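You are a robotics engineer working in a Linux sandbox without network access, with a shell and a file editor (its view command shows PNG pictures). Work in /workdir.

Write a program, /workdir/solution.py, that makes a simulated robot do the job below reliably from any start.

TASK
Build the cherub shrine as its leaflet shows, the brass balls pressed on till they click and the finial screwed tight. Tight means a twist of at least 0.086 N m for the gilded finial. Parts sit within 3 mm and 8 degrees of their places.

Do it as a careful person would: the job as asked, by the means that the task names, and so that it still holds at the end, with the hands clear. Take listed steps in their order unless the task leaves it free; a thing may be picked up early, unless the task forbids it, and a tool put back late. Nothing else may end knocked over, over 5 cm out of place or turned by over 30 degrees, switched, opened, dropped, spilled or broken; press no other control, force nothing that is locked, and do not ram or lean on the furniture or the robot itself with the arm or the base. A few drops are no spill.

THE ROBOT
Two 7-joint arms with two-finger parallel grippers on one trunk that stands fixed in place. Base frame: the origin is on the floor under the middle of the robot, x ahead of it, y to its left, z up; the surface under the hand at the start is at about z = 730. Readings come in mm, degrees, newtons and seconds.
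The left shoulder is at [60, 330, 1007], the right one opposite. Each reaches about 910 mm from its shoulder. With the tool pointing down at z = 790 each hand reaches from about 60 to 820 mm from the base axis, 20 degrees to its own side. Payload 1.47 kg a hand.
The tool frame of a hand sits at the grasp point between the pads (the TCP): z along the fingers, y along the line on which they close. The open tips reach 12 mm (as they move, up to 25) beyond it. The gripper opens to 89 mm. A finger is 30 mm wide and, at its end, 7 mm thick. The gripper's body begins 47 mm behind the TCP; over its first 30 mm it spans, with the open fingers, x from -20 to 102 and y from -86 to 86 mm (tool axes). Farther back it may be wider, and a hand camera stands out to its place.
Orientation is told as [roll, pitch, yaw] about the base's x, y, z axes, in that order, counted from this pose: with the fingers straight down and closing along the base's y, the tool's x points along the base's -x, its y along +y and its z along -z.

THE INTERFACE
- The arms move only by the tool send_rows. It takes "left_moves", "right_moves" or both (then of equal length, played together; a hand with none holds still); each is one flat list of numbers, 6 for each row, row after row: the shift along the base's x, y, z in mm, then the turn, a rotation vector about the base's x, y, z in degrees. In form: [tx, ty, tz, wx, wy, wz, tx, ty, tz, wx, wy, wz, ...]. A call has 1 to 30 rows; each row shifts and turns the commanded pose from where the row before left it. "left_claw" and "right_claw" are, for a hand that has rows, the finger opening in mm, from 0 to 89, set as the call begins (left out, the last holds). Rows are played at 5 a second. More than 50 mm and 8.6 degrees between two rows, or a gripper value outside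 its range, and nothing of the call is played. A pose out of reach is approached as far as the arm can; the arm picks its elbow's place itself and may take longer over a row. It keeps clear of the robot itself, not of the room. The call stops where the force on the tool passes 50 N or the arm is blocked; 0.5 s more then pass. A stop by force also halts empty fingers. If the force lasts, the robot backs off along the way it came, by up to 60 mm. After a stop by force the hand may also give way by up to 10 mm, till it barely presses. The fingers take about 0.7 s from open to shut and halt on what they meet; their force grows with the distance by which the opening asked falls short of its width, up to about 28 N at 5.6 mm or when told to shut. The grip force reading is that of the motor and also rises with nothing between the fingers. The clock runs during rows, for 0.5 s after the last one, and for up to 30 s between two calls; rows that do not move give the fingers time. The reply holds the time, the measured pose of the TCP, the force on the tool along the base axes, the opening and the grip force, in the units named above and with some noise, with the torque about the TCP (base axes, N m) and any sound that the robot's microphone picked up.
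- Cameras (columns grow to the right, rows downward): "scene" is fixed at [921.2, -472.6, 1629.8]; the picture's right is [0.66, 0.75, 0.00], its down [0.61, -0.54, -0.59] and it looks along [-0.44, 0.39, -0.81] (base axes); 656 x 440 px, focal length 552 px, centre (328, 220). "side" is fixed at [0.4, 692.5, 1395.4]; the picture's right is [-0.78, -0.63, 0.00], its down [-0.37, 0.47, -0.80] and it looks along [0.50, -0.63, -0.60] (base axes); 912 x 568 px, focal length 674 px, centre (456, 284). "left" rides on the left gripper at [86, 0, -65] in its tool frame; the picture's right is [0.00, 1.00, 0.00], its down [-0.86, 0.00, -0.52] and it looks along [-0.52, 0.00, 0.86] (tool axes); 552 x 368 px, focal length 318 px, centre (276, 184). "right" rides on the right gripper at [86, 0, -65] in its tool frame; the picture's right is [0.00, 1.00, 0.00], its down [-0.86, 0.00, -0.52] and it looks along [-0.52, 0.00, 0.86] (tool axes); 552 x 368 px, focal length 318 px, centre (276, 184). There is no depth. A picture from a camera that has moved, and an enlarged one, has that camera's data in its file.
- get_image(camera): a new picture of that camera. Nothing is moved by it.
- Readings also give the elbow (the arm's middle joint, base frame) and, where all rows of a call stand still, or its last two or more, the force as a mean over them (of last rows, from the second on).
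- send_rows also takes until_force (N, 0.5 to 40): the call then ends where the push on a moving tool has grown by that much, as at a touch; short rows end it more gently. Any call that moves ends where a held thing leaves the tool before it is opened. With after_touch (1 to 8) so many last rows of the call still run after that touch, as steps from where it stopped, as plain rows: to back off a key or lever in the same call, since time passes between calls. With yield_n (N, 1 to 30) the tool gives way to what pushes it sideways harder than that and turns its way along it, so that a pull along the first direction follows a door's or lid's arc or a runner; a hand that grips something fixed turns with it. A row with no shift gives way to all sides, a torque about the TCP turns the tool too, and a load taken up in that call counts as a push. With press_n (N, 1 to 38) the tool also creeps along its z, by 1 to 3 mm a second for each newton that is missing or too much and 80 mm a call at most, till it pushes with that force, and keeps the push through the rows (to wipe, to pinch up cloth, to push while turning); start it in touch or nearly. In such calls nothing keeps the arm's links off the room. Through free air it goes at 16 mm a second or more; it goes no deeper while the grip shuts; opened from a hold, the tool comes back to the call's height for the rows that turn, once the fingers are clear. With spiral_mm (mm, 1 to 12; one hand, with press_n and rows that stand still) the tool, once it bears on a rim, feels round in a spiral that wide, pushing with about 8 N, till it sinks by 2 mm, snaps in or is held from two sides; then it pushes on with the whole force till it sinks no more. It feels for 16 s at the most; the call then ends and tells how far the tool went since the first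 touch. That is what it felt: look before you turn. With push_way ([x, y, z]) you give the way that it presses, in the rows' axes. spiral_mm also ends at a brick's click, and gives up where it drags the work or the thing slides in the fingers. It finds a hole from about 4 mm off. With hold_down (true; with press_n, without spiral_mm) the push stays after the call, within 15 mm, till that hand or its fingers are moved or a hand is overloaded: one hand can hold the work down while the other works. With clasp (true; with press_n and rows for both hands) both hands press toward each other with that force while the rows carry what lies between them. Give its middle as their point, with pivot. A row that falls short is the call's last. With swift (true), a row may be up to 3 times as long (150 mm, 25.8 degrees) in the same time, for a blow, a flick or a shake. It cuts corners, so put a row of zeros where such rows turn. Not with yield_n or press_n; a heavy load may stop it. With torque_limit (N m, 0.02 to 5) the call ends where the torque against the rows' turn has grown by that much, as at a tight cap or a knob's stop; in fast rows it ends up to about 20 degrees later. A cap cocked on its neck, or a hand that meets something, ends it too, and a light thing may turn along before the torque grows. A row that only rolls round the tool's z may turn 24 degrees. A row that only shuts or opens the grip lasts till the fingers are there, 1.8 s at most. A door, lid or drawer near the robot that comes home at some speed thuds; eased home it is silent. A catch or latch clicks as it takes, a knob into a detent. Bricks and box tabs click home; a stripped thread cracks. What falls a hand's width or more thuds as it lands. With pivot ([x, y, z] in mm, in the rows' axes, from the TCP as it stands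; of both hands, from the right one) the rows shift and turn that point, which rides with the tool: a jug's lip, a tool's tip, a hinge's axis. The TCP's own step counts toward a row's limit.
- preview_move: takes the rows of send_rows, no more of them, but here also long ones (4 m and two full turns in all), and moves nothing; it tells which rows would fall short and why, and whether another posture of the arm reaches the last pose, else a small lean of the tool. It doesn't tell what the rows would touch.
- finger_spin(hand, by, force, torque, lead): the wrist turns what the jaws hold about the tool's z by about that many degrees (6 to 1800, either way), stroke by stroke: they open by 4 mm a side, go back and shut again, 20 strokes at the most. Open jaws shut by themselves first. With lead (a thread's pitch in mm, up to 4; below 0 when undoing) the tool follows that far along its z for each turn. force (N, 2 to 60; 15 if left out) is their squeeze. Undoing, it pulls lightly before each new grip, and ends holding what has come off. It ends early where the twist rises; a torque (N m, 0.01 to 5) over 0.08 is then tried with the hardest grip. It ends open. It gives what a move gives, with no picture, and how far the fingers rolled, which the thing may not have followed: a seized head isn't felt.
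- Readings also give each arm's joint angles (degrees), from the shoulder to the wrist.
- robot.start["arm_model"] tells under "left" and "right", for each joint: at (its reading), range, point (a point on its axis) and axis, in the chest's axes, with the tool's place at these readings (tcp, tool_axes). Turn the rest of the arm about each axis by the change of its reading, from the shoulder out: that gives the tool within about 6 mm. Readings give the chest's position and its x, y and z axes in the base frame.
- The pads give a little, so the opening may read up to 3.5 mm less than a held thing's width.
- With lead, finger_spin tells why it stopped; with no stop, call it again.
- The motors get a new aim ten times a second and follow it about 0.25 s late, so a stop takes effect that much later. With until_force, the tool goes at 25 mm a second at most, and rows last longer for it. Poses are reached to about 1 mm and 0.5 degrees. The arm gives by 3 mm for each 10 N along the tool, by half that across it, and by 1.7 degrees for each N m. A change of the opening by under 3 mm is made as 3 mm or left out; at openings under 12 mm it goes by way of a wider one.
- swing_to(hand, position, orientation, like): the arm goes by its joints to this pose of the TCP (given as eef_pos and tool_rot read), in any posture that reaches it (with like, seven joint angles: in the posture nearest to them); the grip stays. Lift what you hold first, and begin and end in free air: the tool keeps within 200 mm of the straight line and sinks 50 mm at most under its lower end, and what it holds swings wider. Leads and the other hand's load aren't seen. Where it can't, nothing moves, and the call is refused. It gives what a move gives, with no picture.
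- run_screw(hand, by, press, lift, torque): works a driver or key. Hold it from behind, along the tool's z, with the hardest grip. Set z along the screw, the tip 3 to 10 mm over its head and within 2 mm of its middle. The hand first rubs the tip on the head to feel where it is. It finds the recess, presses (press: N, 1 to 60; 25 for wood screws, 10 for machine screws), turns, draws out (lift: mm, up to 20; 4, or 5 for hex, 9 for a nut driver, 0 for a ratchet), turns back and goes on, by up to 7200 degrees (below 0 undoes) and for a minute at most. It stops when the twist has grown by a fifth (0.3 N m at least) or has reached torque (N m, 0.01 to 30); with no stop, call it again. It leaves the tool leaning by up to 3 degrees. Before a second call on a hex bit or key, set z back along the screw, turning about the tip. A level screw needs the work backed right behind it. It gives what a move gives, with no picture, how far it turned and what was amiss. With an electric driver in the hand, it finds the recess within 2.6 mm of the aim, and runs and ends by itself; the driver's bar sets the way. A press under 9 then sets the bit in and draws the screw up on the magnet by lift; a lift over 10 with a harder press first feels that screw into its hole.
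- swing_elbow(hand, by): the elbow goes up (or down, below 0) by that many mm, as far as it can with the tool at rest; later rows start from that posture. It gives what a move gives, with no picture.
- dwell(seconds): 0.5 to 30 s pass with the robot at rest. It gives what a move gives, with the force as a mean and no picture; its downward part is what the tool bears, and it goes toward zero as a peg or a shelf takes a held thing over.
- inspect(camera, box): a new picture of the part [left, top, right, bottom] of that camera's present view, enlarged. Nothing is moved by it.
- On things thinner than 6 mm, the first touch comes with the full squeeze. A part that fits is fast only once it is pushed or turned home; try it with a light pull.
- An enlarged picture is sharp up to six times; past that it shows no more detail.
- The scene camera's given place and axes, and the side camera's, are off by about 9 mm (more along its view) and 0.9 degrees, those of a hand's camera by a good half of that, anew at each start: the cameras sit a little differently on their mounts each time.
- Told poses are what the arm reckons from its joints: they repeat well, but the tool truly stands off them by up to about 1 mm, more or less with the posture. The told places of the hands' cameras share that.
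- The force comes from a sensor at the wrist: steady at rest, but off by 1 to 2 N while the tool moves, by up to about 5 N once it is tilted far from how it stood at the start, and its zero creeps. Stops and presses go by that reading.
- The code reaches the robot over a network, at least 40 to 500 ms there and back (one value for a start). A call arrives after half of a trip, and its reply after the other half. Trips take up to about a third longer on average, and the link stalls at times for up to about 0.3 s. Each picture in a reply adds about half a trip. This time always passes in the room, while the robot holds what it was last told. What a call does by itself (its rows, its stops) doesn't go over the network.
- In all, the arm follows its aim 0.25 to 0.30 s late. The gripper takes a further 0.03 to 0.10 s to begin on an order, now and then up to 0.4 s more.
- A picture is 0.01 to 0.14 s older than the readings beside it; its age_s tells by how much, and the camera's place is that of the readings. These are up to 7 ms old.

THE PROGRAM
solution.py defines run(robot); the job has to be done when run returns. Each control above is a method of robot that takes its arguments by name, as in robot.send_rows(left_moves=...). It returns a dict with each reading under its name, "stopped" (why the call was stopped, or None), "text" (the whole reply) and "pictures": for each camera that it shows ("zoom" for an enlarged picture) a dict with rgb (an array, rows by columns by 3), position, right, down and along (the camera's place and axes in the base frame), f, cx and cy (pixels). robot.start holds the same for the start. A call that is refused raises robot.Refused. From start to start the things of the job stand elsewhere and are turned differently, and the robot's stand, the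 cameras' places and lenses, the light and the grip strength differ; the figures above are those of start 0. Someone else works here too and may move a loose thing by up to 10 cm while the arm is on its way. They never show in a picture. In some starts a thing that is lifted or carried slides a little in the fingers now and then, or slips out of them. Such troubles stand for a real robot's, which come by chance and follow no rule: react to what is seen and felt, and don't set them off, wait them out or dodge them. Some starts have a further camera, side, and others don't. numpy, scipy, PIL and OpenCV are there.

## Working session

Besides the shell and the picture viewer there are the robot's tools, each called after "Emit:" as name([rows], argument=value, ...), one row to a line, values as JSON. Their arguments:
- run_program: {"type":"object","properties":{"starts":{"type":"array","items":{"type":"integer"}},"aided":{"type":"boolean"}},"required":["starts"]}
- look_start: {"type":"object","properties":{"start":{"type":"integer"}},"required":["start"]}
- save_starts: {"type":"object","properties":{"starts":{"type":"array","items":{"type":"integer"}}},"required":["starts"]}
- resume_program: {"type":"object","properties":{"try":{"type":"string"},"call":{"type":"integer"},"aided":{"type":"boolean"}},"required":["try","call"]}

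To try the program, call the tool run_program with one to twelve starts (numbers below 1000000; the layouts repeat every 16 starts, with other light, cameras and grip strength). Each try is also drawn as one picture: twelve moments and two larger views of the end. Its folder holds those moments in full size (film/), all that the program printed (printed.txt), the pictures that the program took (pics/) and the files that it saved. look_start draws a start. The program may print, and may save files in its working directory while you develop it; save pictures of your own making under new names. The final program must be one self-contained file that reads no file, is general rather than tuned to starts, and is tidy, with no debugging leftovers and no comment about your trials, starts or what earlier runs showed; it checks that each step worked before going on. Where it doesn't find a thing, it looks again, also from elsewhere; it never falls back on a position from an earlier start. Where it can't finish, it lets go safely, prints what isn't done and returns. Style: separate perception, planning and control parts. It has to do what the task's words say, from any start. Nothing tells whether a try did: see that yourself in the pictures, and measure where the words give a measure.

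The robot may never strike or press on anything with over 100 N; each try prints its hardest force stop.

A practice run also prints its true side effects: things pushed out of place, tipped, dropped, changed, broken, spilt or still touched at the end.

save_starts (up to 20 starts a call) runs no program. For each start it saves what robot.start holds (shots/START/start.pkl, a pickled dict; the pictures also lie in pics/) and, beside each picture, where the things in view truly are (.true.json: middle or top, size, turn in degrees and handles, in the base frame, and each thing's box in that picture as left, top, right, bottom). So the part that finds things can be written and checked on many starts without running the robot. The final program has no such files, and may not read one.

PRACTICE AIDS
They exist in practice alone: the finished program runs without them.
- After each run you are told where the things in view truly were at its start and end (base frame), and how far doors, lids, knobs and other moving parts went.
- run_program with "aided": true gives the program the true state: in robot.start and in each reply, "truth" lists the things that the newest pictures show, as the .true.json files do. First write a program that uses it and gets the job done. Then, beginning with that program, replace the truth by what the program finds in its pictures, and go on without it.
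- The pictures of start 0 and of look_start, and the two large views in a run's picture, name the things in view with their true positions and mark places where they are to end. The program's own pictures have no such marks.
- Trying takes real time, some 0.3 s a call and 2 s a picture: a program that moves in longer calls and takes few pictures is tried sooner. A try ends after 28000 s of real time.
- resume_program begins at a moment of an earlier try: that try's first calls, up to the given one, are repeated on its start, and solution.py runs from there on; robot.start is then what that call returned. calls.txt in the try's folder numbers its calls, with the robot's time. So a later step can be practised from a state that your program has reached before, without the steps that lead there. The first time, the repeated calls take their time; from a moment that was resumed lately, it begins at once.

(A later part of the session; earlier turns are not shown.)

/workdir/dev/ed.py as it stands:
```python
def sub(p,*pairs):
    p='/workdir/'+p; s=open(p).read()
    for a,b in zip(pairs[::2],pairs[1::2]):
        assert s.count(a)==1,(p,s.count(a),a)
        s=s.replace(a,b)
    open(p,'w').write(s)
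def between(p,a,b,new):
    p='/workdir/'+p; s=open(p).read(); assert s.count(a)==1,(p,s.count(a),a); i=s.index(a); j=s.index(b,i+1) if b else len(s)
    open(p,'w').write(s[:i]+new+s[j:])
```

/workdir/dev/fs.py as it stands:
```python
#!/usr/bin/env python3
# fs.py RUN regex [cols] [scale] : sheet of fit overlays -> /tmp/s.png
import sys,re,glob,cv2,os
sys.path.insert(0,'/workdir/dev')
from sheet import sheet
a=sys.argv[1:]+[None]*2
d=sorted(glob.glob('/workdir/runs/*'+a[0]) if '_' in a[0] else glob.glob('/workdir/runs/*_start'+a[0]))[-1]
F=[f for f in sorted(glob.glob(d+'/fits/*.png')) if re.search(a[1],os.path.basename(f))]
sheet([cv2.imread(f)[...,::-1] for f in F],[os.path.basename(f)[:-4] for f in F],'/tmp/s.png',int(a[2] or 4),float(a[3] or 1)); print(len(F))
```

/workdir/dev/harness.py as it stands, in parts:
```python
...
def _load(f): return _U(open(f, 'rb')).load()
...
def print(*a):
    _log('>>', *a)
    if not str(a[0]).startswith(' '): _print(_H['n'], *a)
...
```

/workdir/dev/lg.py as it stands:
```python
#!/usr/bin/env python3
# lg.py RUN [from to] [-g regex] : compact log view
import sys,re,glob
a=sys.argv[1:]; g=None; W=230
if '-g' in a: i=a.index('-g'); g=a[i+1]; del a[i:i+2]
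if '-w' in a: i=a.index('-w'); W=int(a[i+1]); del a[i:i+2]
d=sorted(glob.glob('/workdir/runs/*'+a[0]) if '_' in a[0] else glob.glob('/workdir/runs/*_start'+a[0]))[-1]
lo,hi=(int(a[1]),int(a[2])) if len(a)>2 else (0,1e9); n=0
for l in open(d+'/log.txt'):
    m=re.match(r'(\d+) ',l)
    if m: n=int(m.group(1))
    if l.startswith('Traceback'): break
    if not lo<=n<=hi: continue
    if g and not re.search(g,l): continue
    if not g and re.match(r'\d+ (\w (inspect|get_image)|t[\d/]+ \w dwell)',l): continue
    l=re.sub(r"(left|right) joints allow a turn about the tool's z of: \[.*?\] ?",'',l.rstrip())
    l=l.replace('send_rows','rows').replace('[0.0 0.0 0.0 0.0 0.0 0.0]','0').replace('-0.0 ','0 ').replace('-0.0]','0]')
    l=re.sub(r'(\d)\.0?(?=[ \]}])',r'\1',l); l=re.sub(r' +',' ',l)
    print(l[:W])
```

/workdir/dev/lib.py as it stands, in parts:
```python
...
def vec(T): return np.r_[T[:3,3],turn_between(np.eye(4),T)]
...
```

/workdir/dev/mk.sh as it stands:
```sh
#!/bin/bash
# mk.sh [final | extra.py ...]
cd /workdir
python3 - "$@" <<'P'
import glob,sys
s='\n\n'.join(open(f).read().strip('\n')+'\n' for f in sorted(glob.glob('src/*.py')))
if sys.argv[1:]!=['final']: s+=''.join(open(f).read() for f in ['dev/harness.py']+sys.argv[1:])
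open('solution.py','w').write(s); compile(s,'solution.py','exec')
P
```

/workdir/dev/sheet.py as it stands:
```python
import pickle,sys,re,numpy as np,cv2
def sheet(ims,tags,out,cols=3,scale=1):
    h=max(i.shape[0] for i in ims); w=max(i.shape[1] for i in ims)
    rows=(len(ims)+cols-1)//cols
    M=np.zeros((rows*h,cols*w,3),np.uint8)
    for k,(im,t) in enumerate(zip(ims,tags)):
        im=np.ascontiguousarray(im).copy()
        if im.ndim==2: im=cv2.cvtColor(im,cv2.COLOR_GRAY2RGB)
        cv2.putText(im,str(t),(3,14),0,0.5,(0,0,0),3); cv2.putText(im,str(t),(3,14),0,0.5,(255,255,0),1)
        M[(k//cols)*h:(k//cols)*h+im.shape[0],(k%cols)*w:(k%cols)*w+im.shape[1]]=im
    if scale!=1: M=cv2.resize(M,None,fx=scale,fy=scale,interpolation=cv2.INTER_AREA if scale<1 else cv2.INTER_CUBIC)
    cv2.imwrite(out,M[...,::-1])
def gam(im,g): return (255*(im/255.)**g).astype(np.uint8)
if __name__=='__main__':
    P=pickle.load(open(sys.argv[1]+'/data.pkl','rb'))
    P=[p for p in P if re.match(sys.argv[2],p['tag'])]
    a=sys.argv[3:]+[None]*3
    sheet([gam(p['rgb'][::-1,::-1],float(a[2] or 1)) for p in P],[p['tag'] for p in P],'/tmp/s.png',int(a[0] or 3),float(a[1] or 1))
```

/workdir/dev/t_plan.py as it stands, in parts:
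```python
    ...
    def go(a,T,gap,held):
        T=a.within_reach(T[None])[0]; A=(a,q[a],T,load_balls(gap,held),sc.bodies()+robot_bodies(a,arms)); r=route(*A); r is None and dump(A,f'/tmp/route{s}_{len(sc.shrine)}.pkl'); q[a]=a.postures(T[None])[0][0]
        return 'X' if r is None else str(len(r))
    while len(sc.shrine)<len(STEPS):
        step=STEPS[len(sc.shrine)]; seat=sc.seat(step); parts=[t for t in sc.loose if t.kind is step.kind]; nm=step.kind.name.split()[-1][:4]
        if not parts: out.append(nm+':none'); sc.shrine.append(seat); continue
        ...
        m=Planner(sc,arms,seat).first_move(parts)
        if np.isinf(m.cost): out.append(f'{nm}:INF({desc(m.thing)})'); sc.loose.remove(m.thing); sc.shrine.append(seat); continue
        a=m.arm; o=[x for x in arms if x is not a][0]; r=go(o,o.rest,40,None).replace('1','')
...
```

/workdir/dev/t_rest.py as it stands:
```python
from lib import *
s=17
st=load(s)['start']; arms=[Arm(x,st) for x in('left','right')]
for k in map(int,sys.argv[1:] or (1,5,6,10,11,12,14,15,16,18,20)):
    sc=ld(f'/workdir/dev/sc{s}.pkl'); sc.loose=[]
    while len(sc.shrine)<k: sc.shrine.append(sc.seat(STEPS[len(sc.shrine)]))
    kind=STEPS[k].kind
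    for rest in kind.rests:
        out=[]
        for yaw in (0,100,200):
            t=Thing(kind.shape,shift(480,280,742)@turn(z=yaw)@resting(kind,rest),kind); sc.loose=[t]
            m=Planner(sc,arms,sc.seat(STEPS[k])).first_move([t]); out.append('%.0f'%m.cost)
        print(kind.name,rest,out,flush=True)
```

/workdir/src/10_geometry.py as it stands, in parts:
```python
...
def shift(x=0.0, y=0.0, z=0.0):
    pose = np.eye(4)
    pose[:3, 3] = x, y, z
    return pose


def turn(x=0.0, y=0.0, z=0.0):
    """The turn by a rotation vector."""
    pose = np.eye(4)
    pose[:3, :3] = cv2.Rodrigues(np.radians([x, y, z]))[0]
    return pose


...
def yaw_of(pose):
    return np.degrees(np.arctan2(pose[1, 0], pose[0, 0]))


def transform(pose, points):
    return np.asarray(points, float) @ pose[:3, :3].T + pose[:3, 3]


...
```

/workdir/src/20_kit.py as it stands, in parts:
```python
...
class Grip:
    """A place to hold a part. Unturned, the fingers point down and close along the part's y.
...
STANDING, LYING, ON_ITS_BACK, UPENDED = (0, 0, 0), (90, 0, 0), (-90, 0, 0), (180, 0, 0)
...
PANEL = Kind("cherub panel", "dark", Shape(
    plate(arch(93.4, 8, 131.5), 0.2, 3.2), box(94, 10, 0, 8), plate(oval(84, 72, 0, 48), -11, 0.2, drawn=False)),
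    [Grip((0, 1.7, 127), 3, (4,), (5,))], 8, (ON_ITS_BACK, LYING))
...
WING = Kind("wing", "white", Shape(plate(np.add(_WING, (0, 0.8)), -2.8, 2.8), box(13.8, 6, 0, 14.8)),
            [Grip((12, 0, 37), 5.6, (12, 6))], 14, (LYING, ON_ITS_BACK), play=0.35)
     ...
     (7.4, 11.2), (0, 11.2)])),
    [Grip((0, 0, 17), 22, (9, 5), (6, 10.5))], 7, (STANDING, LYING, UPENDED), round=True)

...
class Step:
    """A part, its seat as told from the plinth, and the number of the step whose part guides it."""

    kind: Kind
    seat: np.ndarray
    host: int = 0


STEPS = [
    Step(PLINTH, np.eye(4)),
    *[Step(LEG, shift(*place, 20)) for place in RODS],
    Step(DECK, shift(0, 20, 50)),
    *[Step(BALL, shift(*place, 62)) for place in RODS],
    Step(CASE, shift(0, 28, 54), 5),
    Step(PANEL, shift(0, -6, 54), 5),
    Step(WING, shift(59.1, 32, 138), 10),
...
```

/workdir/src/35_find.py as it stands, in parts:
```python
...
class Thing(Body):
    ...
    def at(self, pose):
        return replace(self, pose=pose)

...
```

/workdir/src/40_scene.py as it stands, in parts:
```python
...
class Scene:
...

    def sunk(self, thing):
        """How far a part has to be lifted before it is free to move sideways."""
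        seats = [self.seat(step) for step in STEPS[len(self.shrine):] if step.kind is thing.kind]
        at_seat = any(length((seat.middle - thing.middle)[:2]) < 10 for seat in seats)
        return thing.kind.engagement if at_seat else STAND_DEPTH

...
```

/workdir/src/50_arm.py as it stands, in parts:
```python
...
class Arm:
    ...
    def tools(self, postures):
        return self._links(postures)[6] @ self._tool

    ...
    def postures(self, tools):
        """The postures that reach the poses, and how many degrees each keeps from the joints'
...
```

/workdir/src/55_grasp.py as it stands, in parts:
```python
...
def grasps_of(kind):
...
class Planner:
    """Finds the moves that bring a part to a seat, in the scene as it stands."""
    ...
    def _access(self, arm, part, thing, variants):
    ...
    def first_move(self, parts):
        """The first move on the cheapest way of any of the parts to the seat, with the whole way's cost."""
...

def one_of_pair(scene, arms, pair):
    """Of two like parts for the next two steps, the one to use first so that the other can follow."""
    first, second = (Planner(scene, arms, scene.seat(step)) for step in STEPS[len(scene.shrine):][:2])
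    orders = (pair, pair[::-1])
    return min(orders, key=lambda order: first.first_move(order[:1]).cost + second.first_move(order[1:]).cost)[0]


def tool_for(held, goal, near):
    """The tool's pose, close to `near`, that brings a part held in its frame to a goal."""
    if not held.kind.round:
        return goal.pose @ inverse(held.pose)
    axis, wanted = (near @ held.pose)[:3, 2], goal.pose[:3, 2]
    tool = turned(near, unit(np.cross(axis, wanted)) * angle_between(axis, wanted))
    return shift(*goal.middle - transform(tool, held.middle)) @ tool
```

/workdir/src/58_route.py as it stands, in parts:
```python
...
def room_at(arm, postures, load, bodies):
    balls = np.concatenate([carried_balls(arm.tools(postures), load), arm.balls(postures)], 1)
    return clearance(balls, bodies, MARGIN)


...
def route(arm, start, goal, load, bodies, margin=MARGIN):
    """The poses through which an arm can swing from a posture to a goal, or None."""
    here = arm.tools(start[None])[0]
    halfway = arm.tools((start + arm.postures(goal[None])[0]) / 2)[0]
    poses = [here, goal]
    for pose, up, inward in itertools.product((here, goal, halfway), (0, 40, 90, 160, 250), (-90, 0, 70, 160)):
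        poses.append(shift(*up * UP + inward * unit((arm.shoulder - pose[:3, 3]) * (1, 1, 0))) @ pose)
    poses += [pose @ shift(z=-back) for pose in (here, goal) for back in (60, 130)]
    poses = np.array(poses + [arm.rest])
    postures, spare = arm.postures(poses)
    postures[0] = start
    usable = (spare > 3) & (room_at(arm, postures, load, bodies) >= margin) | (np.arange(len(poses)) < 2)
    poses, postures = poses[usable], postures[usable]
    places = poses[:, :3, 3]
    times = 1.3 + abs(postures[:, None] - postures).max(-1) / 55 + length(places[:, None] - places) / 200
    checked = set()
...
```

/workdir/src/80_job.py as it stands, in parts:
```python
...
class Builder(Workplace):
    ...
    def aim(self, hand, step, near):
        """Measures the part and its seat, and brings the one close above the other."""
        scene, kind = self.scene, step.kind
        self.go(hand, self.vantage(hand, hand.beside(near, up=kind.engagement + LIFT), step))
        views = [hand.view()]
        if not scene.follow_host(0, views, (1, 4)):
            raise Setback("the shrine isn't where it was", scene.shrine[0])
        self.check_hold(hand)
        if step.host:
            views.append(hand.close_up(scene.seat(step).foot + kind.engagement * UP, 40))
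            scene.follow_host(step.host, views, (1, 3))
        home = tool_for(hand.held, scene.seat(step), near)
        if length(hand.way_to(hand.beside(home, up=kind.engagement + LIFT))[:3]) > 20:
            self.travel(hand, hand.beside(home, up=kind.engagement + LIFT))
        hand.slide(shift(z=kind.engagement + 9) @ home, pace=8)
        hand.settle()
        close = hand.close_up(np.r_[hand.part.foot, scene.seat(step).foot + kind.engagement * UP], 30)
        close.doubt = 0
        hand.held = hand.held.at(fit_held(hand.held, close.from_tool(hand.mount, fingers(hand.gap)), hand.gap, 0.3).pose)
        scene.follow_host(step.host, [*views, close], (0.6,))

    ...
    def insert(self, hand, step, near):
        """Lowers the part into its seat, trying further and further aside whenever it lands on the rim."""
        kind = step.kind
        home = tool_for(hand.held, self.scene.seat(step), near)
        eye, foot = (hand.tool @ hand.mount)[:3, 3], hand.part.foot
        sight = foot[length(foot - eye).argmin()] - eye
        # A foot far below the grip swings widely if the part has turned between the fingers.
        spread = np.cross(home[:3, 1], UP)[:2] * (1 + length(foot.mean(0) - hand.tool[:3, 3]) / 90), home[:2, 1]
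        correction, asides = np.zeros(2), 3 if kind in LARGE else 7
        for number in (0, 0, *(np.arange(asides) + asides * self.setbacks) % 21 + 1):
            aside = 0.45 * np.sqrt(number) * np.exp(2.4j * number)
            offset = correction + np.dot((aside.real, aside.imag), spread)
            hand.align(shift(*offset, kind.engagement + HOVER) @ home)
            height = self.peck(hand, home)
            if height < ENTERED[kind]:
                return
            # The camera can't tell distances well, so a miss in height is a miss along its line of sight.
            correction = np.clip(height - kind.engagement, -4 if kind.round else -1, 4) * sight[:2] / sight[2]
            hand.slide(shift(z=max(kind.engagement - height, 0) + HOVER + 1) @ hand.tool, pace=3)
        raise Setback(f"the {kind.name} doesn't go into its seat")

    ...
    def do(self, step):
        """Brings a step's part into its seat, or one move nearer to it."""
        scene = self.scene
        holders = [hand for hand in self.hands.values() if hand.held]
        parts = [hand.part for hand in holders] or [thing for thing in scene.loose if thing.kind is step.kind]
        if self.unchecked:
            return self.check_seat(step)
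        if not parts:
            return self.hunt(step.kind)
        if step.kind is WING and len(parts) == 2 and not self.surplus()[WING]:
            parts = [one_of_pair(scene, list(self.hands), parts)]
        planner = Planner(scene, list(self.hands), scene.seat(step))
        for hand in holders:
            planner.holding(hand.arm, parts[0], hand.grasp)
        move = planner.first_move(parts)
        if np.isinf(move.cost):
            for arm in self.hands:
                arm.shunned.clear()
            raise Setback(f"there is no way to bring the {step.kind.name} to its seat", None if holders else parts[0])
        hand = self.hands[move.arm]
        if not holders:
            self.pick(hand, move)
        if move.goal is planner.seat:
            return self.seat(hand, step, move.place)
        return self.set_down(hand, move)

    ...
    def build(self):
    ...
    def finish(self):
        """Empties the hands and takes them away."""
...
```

```bash
cd /workdir/dev; cat > /tmp/x.py <<'E'
from ed import *
sub('src/20_kit.py','''    """A part, its seat as told from the plinth, and the number of the step whose part guides it."""
''','''    """A part, its seat as told from the plinth, and the number of the step whose part guides it.

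    Where the fingers can't follow it all the way, it is left to sink the last `drop` by itself.
    """
''','''    host: int = 0
''','''    host: int = 0
    drop: float = 0.0
''','Step(PANEL, shift(0, -6, 54), 5)','Step(PANEL, shift(0, -6, 54), 5, drop=3)')
sub('src/40_scene.py','''    def sunk(self''','''    def target(self, step):
        """The step's part as it is to be let go."""
        seat = self.seat(step)
        return seat.at(shift(z=step.drop) @ seat.pose)

    def sunk(self''')
sub('src/80_job.py','home = tool_for(hand.held, scene.seat(step), near)','home = tool_for(hand.held, scene.target(step), near)','home = tool_for(hand.held, self.scene.seat(step), near)','home = tool_for(hand.held, self.scene.target(step), near)','list(self.hands), scene.seat(step))','list(self.hands), scene.target(step))')
sub('dev/t_plan.py','seat=sc.seat(step)','seat=sc.target(step)',"if np.isinf(m.cost): out","if np.isinf(m.cost): dump((sc,arms),f'/tmp/inf{s}_{len(sc.shrine)}.pkl'); out")
E
python3 - < /tmp/x.py; (python3 t_plan.py 19 16 > /tmp/p1.txt 2>&1 & python3 t_plan.py 24 20 > /tmp/p2.txt 2>&1; wait); cat /tmp/p1.txt /tmp/p2.txt
```

```text
19 79s leg*:r37 w21 17>47 /21 | ball*:r37 w19 7>51 /12 | ball*:l78 w19 60>6 /12 | ball*:r38 w19 8>59 /12 | case*:l78 w16 7>0 /11 | case*:r42 w6 53>38 /22 | wing:INF(wing [590, -120, 775] up1.0 s0.67) | fini*:l38 w26 15>53 /21 | cand:r36 w14 53>37 2/14 | cand:INF(candle [1030, -310, 737] up0.0 s0.40) | meda:none
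16 35s leg*:r38 w21 8>62 /22 | ball*:r67 w19 6>0 /12 | ball*:r38 w19 8>59 /12 | fini*:r38 w26 19>53 /22 | meda:r32 w56 37>38 /12
24 47s cog:l14 w16 15>15 /2X | fini*:r38 w26 8>61 /22 | cup*:l42 w22 4>59 2/22
20 45s leg*:l38 w21 15>55 /12 | ball*:r33 w19 22>23 /11 | fini*:l38 w26 52>16 /11 | meda:r31 w56 30>30 /23
```

```bash
cd /workdir/dev; ls /tmp/inf* /tmp/route24*; cat > /tmp/x.py <<'E'
from lib import *
sc,arms=ld(glob.glob('/tmp/inf19_1[23].pkl')[0]); step=STEPS[len(sc.shrine)]; seat=sc.seat(step); print(desc(sc.shrine[0]),yaw_of(sc.shrine[0].pose),desc(seat),[desc(t) for t in sc.loose])
P=Planner(sc,arms,seat); G=grasps_of(WING)
for part in [t for t in sc.loose if t.kind is WING]:
  for a in arms:
    c1,t1=P._access(a,part,part,equivalents); c2,t2=P._access(a,part,seat,equivalents)
    print(a.side,'pick',np.flatnonzero(np.isfinite(c1)),'place',np.flatnonzero(np.isfinite(c2)))
print(len(G))
A=ld('/tmp/route24_14.pkl'); a,q,T,L,B=A
print(q,vec(a.tools(q[None])[0]),a.postures(T[None]),T[:3,3],room_at(a,np.array([q,a.postures(T[None])[0][0]]),L,B))
E
python3 - < /tmp/x.py
```

```text
/tmp/inf19_13.pkl
/tmp/inf19_19.pkl
/tmp/route24_14.pkl
plinth [575, 51, 777] up1.0 s0.82 -89.99618088034921 wing [607, 135, 914] up1.0 s1.00 ['wing [590, -120, 775] up1.0 s0.67', 'finial [414, 98, 755] up0.0 s0.45', 'cup [467, -349, 741] up1.0 s0.61', 'cup [481, -219, 754] up1.0 s0.55', 'candle [819, -244, 737] up-0.0 s0.39', 'candle [1030, -310, 737] up0.0 s0.40', 'cog [375, 282, 748] up1.0 s0.37']
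left pick [] place [ 17  18  19  20  21  22  23  24  25  26  27  28  58  59  60  61  62  63  64  65  66  67  68  69  94  95  96  97  98  99 100 101 102 103 104 105 106 107 108 135 136 137
 138 139 140 141 142 143 144 145 146 147 148 149]
right pick [ 25  26  27  28  65  66  67  68  69  97  98  99 100 101 138 139 140 141 142] place [ 17  18  19  58  59  60 103 104 105 106 107 108 144 145 146 147 148 149]
164
[   8.03   18.24    0.    118.42   11.12   55.77 -149.24] [ 507.36  235.73  817.62   42.82 -159.78    5.63] (array([[ 25.85,  -6.43,   0.  , 122.06,   6.33,  50.35, -22.59]]), array([58.94])) [ 499.17  100.03 1005.53] [ 3.2 25. ]
```

```bash
cd /workdir/dev; cat > /tmp/x.py <<'E'
from ed import *
between('src/55_grasp.py','def one_of_pair','def tool_for','''def one_of_pair(scene, arms, pair):
    """Of two like parts for the next two steps, the one to use first so that the other can follow."""
    def cost_of(order):
        future, cost = copy.copy(scene), 0
        for part in order:
            seat = future.seat(STEPS[len(future.shrine)])
            cost += min(Planner(future, arms, seat).first_move([part]).cost, 2000 if part is order[0] else 1000)
            future.shrine, future.loose = [*future.shrine, seat], [each for each in future.loose if each is not part]
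        return cost

    return min(pair, pair[::-1], key=cost_of)[0]


''')
sub('src/58_route.py','''    poses += [pose @ shift(z=-back)''','''    poses += [shift(*transform(turn(z=bearing), (80, 0, 30))) @ pose
              for pose in (here, goal) for bearing in range(0, 360, 45)]
    poses += [pose @ shift(z=-back)''')
E
python3 - < /tmp/x.py; (python3 t_plan.py 19 > /tmp/p1.txt 2>&1 & python3 t_plan.py 24 > /tmp/p2.txt 2>&1; python3 t_rest.py; wait); cat /tmp/p1.txt /tmp/p2.txt
```

```text
leg (0, 0, 0) ['0', '0', '0']
leg (90, 0, 0) ['28', '33', '28']
deck (0, 0, 0) ['10', '10', '10']
ball (0, 0, 0) ['0', '0', '0']
ball (90, 0, 0) ['38', '38', '38']
ball (180, 0, 0) ['78', '78', '78']
timer case (0, 0, 0) ['0', '0', '0']
timer case (90, 0, 0) ['77', '77', '43']
timer case (-90, 0, 0) ['29', '64', '64']
cherub panel (-90, 0, 0) ['inf', 'inf', 'inf']
cherub panel (90, 0, 0) ['inf', 'inf', 'inf']
wing (90, 0, 0) ['inf', 'inf', 'inf']
wing (-90, 0, 0) ['inf', 'inf', 'inf']
cog (0, 0, 0) ['0', '0', '0']
finial (0, 0, 0) ['0', '0', '0']
finial (90, 0, 0) ['38', '38', '38']
cup (0, 0, 0) ['6', '6', '6']
cup (90, 0, 0) ['42', '37', '26']
cup (180, 0, 0) ['inf', 'inf', 'inf']
candle (0, 0, 0) ['1', '1', '1']
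candle (90, 0, 0) ['44', '40', '30']
medallion (90, 0, 0) ['inf', 'inf', 'inf']
medallion (-90, 0, 0) ['inf', 'inf', 'inf']
19 73s leg*:r37 w21 17>47 /21 | ball*:r37 w19 7>51 /12 | ball*:l78 w19 60>6 /12 | ball*:r38 w19 8>59 /12 | case*:l78 w16 7>0 /11 | case*:r42 w6 53>38 /22 | fini*:l38 w26 15>53 /21 | cand:r36 w14 53>37 2/14 | cand:INF(candle [1030, -310, 737] up0.0 s0.40) | meda:none
24 42s fini*:r38 w26 8>61 /22 | cup*:l42 w22 4>59 2/22
```

```bash
cd /workdir/dev; cat > /tmp/x.py <<'E'
from ed import *
sub('src/20_kit.py','''    [Grip((0, 0, 17), 22, (9, 5), (6, 10.5))], 7, (STANDING''','''    [Grip((0, 0, 17), 22, (9, 5), (6, 10.5)), Grip((0, 0, 11), 22, (6,), (10.5,), cost=6)],
    7, (STANDING''')
E
python3 - < /tmp/x.py; python3 t_rest.py 16; cd ..; cat > dev/x1.py <<'E'

def _resume(robot):
    b, step = _load('/workdir/runs/018_start10/ck/0315_do.pkl'); b.unchecked = None
    for a in b.hands: a.shunned = []
    b.build(); b.finish(); print(len(b.scene.shrine), b.faults)
E
dev/mk.sh dev/x1.py
```

```text
cup (0, 0, 0) ['6', '6', '6']
cup (90, 0, 0) ['42', '37', '26']
cup (180, 0, 0) ['69', '69', '69']
```

Emit:
resume_program(try="018_start10", call=315)

```text
start 10: the program ran to its end; ended at 1387 s after 536 calls; force stops 0; side effects: none; picture: runs/021_start10/film.png
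truly, at the start (base frame, mm): black plinth middle [478.0, 3.0, 777.0], turned -89.0 degrees; turned leg middle [358.0, 223.0, 757.0], turned -79.0 degrees; turned leg middle [355.0, 51.0, 757.0], turned -64.0 degrees; turned leg middle [636.0, 138.0, 757.0], turned -80.0 degrees; turned leg middle [440.0, 342.0, 757.0], turned 12.0 degrees; black deck middle [480.0, 225.0, 757.0], turned -90.0 degrees; gilded timer case middle [579.0, 489.0, 755.0], turned 179.0 degrees; cherub panel middle [617.0, -300.0, 807.0], turned -90.0 degrees; resin wing middle [610.0, -172.0, 775.0], turned -90.0 degrees; candle cup middle [502.0, -172.0, 753.0], turned -95.0 degrees; little candle middle [378.0, -97.0, 766.0], turned -50.0 degrees; resin wing middle [540.0, -172.0, 775.0], turned -90.0 degrees; candle cup middle [644.0, -211.0, 753.0], turned 81.0 degrees; little candle middle [570.0, -290.0, 766.0], turned -105.0 degrees; halo cog middle [590.0, 160.0, 748.0], turned -90.0 degrees; oval medallion middle [540.0, -290.0, 764.0], turned -90.0 degrees
truly, at the end (base frame, mm): black plinth middle [477.0, 4.0, 777.0], turned -89.0 degrees; turned leg middle [465.0, 74.0, 777.0], turned -79.0 degrees; turned leg middle [525.0, 75.0, 777.0], turned -154.0 degrees; turned leg middle [469.0, -67.0, 777.0], turned -49.0 degrees; turned leg middle [529.0, -66.0, 777.0], turned -18.0 degrees; black deck middle [497.0, 4.0, 807.0], turned -88.0 degrees; gilded timer case middle [505.0, 3.0, 870.0], turned -88.0 degrees; cherub panel middle [467.0, 3.0, 861.0], turned -88.0 degrees; resin wing middle [506.0, 90.0, 913.0], turned 92.0 degrees; candle cup middle [430.0, -64.0, 773.0], turned -95.0 degrees; little candle middle [426.0, 68.0, 797.0], turned -156.0 degrees; resin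 wing middle [512.0, -82.0, 913.0], turned -88.0 degrees; candle cup middle [427.0, 68.0, 773.0], turned 124.0 degrees; little candle middle [430.0, -64.0, 797.0], turned 75.0 degrees; halo cog middle [505.0, 3.0, 927.0], turned -178.0 degrees; oval medallion middle [425.0, 3.0, 775.0], turned -89.0 degrees
38 Step 10: the timer case doesn't go into its seat.
68 Step 10: the timer case doesn't go into its seat.
105 Step 10: the timer case doesn't go into its seat.
305 Step 13: the wing doesn't go into its seat.
536 21 []
calls 536 robot s 1387.0 real 1688 cpu 33
```

```bash
cd /workdir; python3 dev/lg.py 021_start10 -g 'peck|MOVE|Step|fit_held_(case|wing)|follow_host_(deck|case)|glance|examine' -w 110
```

```text
MOVE left timer case [579, 489, 755] up0 s0.60 -> [504 3 870] cost 32.1 w 6 lean 59 30.0
 FIT 0014_005_fit_held_case sup 0.61 ext 682 moved [-0.89 -0.14 0.27 -0.26 -0.6 -0.59]
 FIT 0014_006_fit_held_case sup 0.61 ext 679 moved [-0.88 -0.13 0.26 -0.21 -0.57 -0.56]
 FIT 0014_007_fit_held_case sup 0.65 ext 677 moved [-0.81 -0.11 -0.08 -0.19 -1.12 -0.55]
 FIT 0014_008_fit_held_case sup 0.65 ext 679 moved [ 0.01 0 -0.01 -0 -0.01 0 ]
 FIT 0015_009_follow_host_deck sup 0.76 ext 862 moved [ 0.11 -0.4 0 -0 0 -0.1 ]
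 FIT 0015_010_follow_host_deck sup 0.76 ext 862 moved [ 0.1 -0.43 0 -0 0 -0.11]
 FIT 0019_011_fit_held_case sup 0.73 ext 137 moved [-0.29 0.33 -0.17 -0.29 0.25 -0.87]
 FIT 0019_012_follow_host_deck sup 0.75 ext 886 moved [ 0.03 0.22 0 -0 0 0.01]
>> peck timer case rim [ 0.37 -0.69 -9.16 0.19 0.04 -0.35]
>> peck timer case rim [-1.03 -0.29 -9.06 -0.25 -0.35 0.2 ]
>> peck timer case rim [-1.93 0.51 -9.06 0.1 0.14 0.2 ]
>> peck timer case rim [-0.53 -0.79 -8.86 0.1 0.14 0.1 ]
>> peck timer case rim [ 0.87 0.71 -9.36 0.1 0.04 0.2 ]
>> Step 10: the timer case doesn't go into its seat.
 FIT 0043_015_fit_held_case sup 0.62 ext 682 moved [ 0.24 -0.24 0.16 0.35 -0.39 0.91]
 FIT 0043_016_fit_held_case sup 0.62 ext 679 moved [ 0.23 -0.24 0.17 0.37 -0.42 0.92]
 FIT 0043_017_fit_held_case sup 0.65 ext 679 moved [ 0.32 -0.22 -0.15 0.32 -0.81 0.9 ]
 FIT 0043_018_fit_held_case sup 0.65 ext 682 moved [ 0 -0.03 0.01 -0.11 0.01 -0.05]
 FIT 0044_019_follow_host_deck sup 0.75 ext 872 moved [-0.05 -0.21 0 -0 0 -0.04]
 FIT 0044_020_follow_host_deck sup 0.75 ext 872 moved [-0.05 -0.22 0 -0 0 -0.04]
 FIT 0048_021_fit_held_case sup 0.73 ext 135 moved [-0.29 0.27 -0.2 -0.41 0.32 -0.96]
 FIT 0048_022_follow_host_deck sup 0.74 ext 892 moved [ 0.07 0.2 0 -0 0 -0 ]
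>> peck timer case rim [-0.22 -0.18 -9.21 -0.14 -0.23 -0.05]
>> peck timer case rim [-0.72 -0.48 -9.11 0.13 0.07 0.01]
>> peck timer case rim [-3.52 -0.28 -8.81 0.13 0.07 0.01]
>> peck timer case rim [ 2.18 -0.58 -9.21 0.13 -0.03 0.01]
>> peck timer case rim [-1.62 0.22 -8.91 -0.22 0.27 0 ]
>> Step 10: the timer case doesn't go into its seat.
 FIT 0073_025_fit_held_case sup 0.63 ext 679 moved [ 0.3 -0.28 0.13 0.42 -0.33 0.94]
 FIT 0073_026_fit_held_case sup 0.63 ext 682 moved [ 0.29 -0.27 0.13 0.45 -0.35 0.96]
 FIT 0073_027_fit_held_case sup 0.65 ext 679 moved [ 0.36 -0.26 -0.15 0.39 -0.71 0.93]
 FIT 0073_028_fit_held_case sup 0.65 ext 679 moved [-0 -0.03 0.01 -0.11 -0.01 -0.06]
 FIT 0074_029_follow_host_deck sup 0.76 ext 875 moved [-0.03 -0.22 0 -0 0 0.06]
 FIT 0074_030_follow_host_deck sup 0.76 ext 875 moved [-0.03 -0.24 0 -0 0 0.06]
 FIT 0078_031_fit_held_case sup 0.72 ext 135 moved [-0.28 0.31 -0.21 -0.49 0.35 -1.01]
 FIT 0078_032_follow_host_deck sup 0.75 ext 894 moved [ 0.02 0.24 0 -0 0 0 ]
>> peck timer case rim [ 0.18 0.18 -9.07 0.24 0.09 -0.04]
>> peck timer case rim [-0.12 -0.02 -9.17 0.15 -0.01 -0.09]
>> peck timer case rim [-2.72 -1.52 -8.87 0.15 0.09 -0.09]
>> peck timer case rim [ 2.48 0.38 -9.27 -0.11 -0.31 -0.14]
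>> peck timer case rim [-4.92 0.98 -9.17 0.15 0.09 -0.09]
>> Step 10: the timer case doesn't go into its seat.
 FIT 0109_033_fit_held_case sup 0.64 ext 679 moved [ 0.28 -0.24 0.17 0.47 -0.37 1.04]
 FIT 0109_034_fit_held_case sup 0.63 ext 679 moved [ 0.27 -0.23 0.17 0.51 -0.36 1.06]
 FIT 0109_035_fit_held_case sup 0.65 ext 682 moved [ 0.3 -0.24 0.02 0.43 -0.59 1.01]
 FIT 0109_036_fit_held_case sup 0.65 ext 684 moved [ 0 -0.03 -0.01 -0.11 -0.02 -0.05]
MOVE left timer case [413, 246, 816] up1 s0.68 -> [505 4 870] cost 0 w 50 lean 0 0.0
 FIT 0135_041_fit_held_case sup 0.54 ext 486 moved [-0.32 0.34 -0.04 -0.47 -0.65 -0.04]
 FIT 0135_042_fit_held_case sup 0.53 ext 483 moved [-0.38 0.36 -0.06 -0.43 -0.83 -0.11]
 FIT 0135_043_fit_held_case sup 0.55 ext 493 moved [-0.24 0.35 -0.27 -0.48 -0.66 -0.07]
 FIT 0135_044_fit_held_case sup 0.54 ext 489 moved [ 0.22 -0.07 -0.06 0.14 0.27 0.03]
 FIT 0136_045_follow_host_deck sup 0.73 ext 1616 moved [-0.18 0.26 0 0 -0 -0.07]
 FIT 0136_046_follow_host_deck sup 0.73 ext 1611 moved [-0.18 0.26 0 0 -0 -0.07]
 FIT 0141_047_fit_held_case sup 0.58 ext 334 moved [ 0.09 0.23 0.03 0.1 0.01 -0.36]
 FIT 0141_048_follow_host_deck sup 0.73 ext 1800 moved [ 0.53 -0.46 0 0 -0 0.02]
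>> peck timer case rim [-0.21 -0.07 -8.64 -0.03 0.13 0.06]
>> peck timer case rim [ 0.09 0.43 -8.74 -0.03 0.03 0.06]
>> peck timer case rim [-1.41 -0.97 -8.84 -0.03 0.03 0.06]
>> peck timer case IN [ 0.99 -0.87 0.06 -0.13 -0.07 0.06]
 FIT 0173_049_glance_at_case sup 0.62 ext 671 moved [-0.77 0.82 -0 0 0 -0.16]
MOVE right cherub panel [617, -299, 807] up1 s0.71 -> [468 3 865] cost 0.3 w 3 lean 0 0.0
 FIT 0188_058_follow_host_deck sup 0.54 ext 1596 moved [-0.13 -0.07 -0 0 0 -0.06]
 FIT 0188_059_follow_host_deck sup 0.54 ext 1596 moved [-0.14 -0.07 -0 0 0 -0.06]
 FIT 0192_061_follow_host_deck sup 0.55 ext 1685 moved [ 0.1 0.1 -0 -0 0 -0.03]
>> peck cherub panel IN [-0.1 -0.59 2.08 0.15 0.16 0.23]
 FIT 0197_062_glance_at_panel sup 0.38 ext 295 moved [-0.12 1.05 -0 -0 0 -0.7 ]
 FIT 0206_065_follow_host_deck sup 0.34 ext 2448 moved [-0.64 0.72 -0 -0 -0 -0.18]
 FIT 0206_066_follow_host_deck sup 0.34 ext 2452 moved [-0.66 0.76 -0 -0 -0 -0.19]
 FIT 0206_067_examine_panel sup 0.46 ext 747 moved [ 0.69 0.07 -1.19 -0.14 0.17 0.24]
 FIT 0206_068_examine_panel sup 0.41 ext 732 moved [ 1.19 0.27 -3.91 -1.7 2.52 -0.12]
 FIT 0206_069_examine_panel sup 0.42 ext 760 moved [ 1.15 0.2 -6.35 -0.94 2.73 0.41]
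 FIT 0206_070_examine_panel sup 0.45 ext 830 moved [ 0.11 -0 -9.31 -0.47 0.95 0.11]
MOVE left wing [539, -170, 774] up1 s0.62 -> [507 -81 914] cost 0.2 w 5.6 lean 2 0.0
 FIT 0221_075_fit_held_wing sup 0.49 ext 96 moved [-0.67 0.19 -0.04 -0.16 0.08 0.06]
 FIT 0221_076_fit_held_wing sup 0.39 ext 93 moved [ 6.34 0.24 0.31 0.16 -1.39 0.52]
 FIT 0221_077_fit_held_wing sup 0.48 ext 94 moved [ 9.62 0.28 -4.95 -0.13 -1.68 0.81]
 FIT 0221_078_fit_held_wing sup 0.55 ext 84 moved [-0.18 0.28 -1.65 -0.41 -1.78 0.15]
 FIT 0222_079_follow_host_case sup 0.59 ext 591 moved [-0.26 -0.99 -0 0 0 0.56]
 FIT 0222_080_follow_host_case sup 0.59 ext 594 moved [-0.29 -1.04 -0 0 0 0.58]
 FIT 0225_081_fit_held_wing sup 0.56 ext 77 moved [ 0.05 0.01 0.02 -0.09 -0.14 0.01]
 FIT 0225_082_follow_host_case sup 0.62 ext 736 moved [-0.45 -0.04 -0 0 0 0.05]
>> peck wing IN [-0.5 -0.3 1.09 -0.16 -0.16 -0.22]
 FIT 0230_083_glance_at_wing sup 0.77 ext 171 moved [ 0.32 -1 0 -0 0 0.08]
MOVE right wing [610, -171, 774] up1 s0.69 -> [505 89 914] cost 0.4 w 5.6 lean 4 0.0
 FIT 0244_088_fit_held_wing sup 0.52 ext 77 moved [ 0.07 0.07 0.77 -0.08 3.29 0.03]
 FIT 0244_089_fit_held_wing sup 0.40 ext 122 moved [ 15.06 0.45 -4.31 0.7 -20.06 -0.3 ]
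 FIT 0244_090_fit_held_wing sup 0.55 ext 78 moved [-0.13 0.05 1.11 -0.06 4.27 0.07]
 FIT 0244_091_fit_held_wing sup 0.56 ext 77 moved [-0.23 -0.02 0.37 -0.05 0.08 0.02]
 FIT 0245_092_follow_host_case sup 0.57 ext 614 moved [ 0.37 0.92 -0 -0 0 -0.25]
 FIT 0245_093_follow_host_case sup 0.58 ext 615 moved [ 0.38 0.96 -0 -0 0 -0.26]
 FIT 0248_094_fit_held_wing sup 0.63 ext 77 moved [-0.11 -0.06 0.07 0.15 0.36 0.09]
 FIT 0248_095_follow_host_case sup 0.59 ext 769 moved [-0.01 -0.12 -0 -0 0 0.01]
>> peck wing rim [ -0.01 -0.51 -14.28 -0.05 0.16 -0.1 ]
>> peck wing rim [ 0.19 0.19 -14.18 0.05 -0.13 0.08]
>> peck wing rim [ -0.41 0.29 -14.18 0.15 -0.13 0.08]
>> peck wing rim [ -0.81 -0.01 -14.28 0.15 -0.13 0.08]
>> peck wing rim [ 0.39 -0.81 -14.08 0.15 -0.13 0.08]
>> peck wing rim [ -0.41 1.19 -14.18 0.15 -0.13 -0.02]
>> peck wing rim [ -0.51 -1.21 -14.28 -0.05 0.26 0.01]
>> peck wing rim [ 0.19 0.99 -14.28 -0.24 -0.34 0.07]
>> peck wing rim [ -0.91 0.19 -14.18 0.25 -0.13 0.08]
>> Step 13: the wing doesn't go into its seat.
 FIT 0310_098_fit_held_wing sup 0.56 ext 76 moved [-0.89 -0.03 -0.13 -0.09 -0.55 0.08]
 FIT 0310_099_fit_held_wing sup 0.42 ext 119 moved [ 14.02 0.36 -5.14 0.63 -24.03 -0.22]
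 FIT 0310_100_fit_held_wing sup 0.54 ext 94 moved [ 6.66 0.05 7.32 -0.24 -22.99 0.02]
 FIT 0310_101_fit_held_wing sup 0.55 ext 84 moved [-0.01 -0.01 0.23 -0 -0.3 0.03]
 FIT 0311_102_follow_host_case sup 0.57 ext 611 moved [ 0.07 1.15 -0 -0 0 0 ]
 FIT 0311_103_follow_host_case sup 0.58 ext 609 moved [ 0.07 1.2 -0 -0 0 0.01]
 FIT 0314_104_fit_held_wing sup 0.61 ext 72 moved [ 0.18 -0.1 0.02 -0.05 0.08 0.12]
 FIT 0314_105_follow_host_case sup 0.58 ext 765 moved [-0.15 -0.29 -0 -0 0 0.03]
>> peck wing rim [ 0.04 -0.47 -14.01 0.28 0.13 -0.2 ]
>> peck wing rim [ -0.36 -0.37 -14.01 0.28 0.13 -0.2 ]
>> peck wing rim [ 0.24 -2.07 -14.11 0.28 0.03 0.2 ]
>> peck wing IN [ 0.74 1.63 -0.91 0.07 0.52 0.22]
 FIT 0344_106_glance_at_wing sup 0.58 ext 191 moved [-0.16 -1.6 0 -0 0 -0.53]
MOVE left cog [589, 160, 748] up1 s0.41 -> [503 4 927] cost 0 w 16 lean 0 0.0
 FIT 0359_115_follow_host_case sup 0.58 ext 1003 moved [ 0.56 -1.4 -0 0 -0 -0.24]
 FIT 0359_116_follow_host_case sup 0.59 ext 1026 moved [ 0.55 -1.46 -0 0 -0 -0.28]
 FIT 0362_118_follow_host_case sup 0.59 ext 1286 moved [-0.27 -0.01 0 0 -0 -0.04]
>> peck cog IN [-0.38 0.36 0.22 0.15 -0.02 -0 ]
 FIT 0368_119_glance_at_cog sup 0.60 ext 377 moved [ 0.07 -0.23 0 0 -0 0.24]
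MOVE left finial [625, 70, 755] up0.1 s0.44 -> [411 245 758] cost 37.3 w 25.6 lean 34 31.0
MOVE right finial [411, 245, 758] up1 s0.44 -> [503 5 950] cost 0 w 25.6 lean 0 0.0
 FIT 0401_134_follow_host_case sup 0.54 ext 812 moved [-0.28 0.39 -0 -0 0 0.13]
 FIT 0401_135_follow_host_case sup 0.54 ext 804 moved [-0.3 0.41 -0 0 0 0.13]
 FIT 0404_137_follow_host_case sup 0.55 ext 954 moved [-0.49 -0.1 -0 -0 0 0.01]
>> peck finial IN [-0.5 -0.21 -5.93 0.22 -0.23 -0.41]
MOVE right cup [643, -211, 754] up1 s0.64 -> [425 67 774] cost 4.2 w 22 lean 7 7.0
>> peck cup IN [-0.32 -0.43 0.43 0.14 -0.16 -0.01]
 FIT 0441_148_glance_at_cup sup 0.75 ext 223 moved [-0.42 0.24 -0 -0 -0 0.05]
MOVE left cup [501, -171, 754] up1 s0.72 -> [428 -65 774] cost 5.7 w 22 lean 15 15.0
>> peck cup IN [-0.07 0.36 -0.22 -0.22 0.13 -0.35]
 FIT 0465_159_glance_at_cup sup 0.79 ext 229 moved [-0.32 0.33 -0 0 0 0.01]
MOVE left candle [377, -97, 768] up1 s0.50 -> [426 69 800] cost 0.3 w 14 lean 0 0.0
>> peck candle IN [-0.75 0.39 1.27 0.19 0.03 0.2 ]
 FIT 0487_172_glance_at_candle sup 0.83 ext 67 moved [-0.9 -0.26 0 0 0 0.13]
MOVE right candle [570, -289, 768] up1 s0.51 -> [429 -63 800] cost 0 w 14 lean 0 0.0
>> peck candle IN [ 0 0.06 0.65 -0.25 -0 0.1 ]
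 FIT 0510_185_glance_at_candle sup 0.80 ext 63 moved [-1.15 -0.18 0 -0 0 0.36]
MOVE right medallion [539, -290, 763] up1 s0.71 -> [424 1 775] cost 19.2 w 56 lean 22 22.0
>> peck medallion IN [-0.51 -0.46 0.83 0.03 0.15 0.05]
 FIT 0534_196_glance_at_medallion sup 0.52 ext 432 moved [-1.11 0.27 -0 0 0 -0.09]
```

```bash
cd /workdir; python3 dev/fs.py 021_start10 '^00[0-4].*(fit_held|follow_host_deck|pick)' 4
```

```text
18
```

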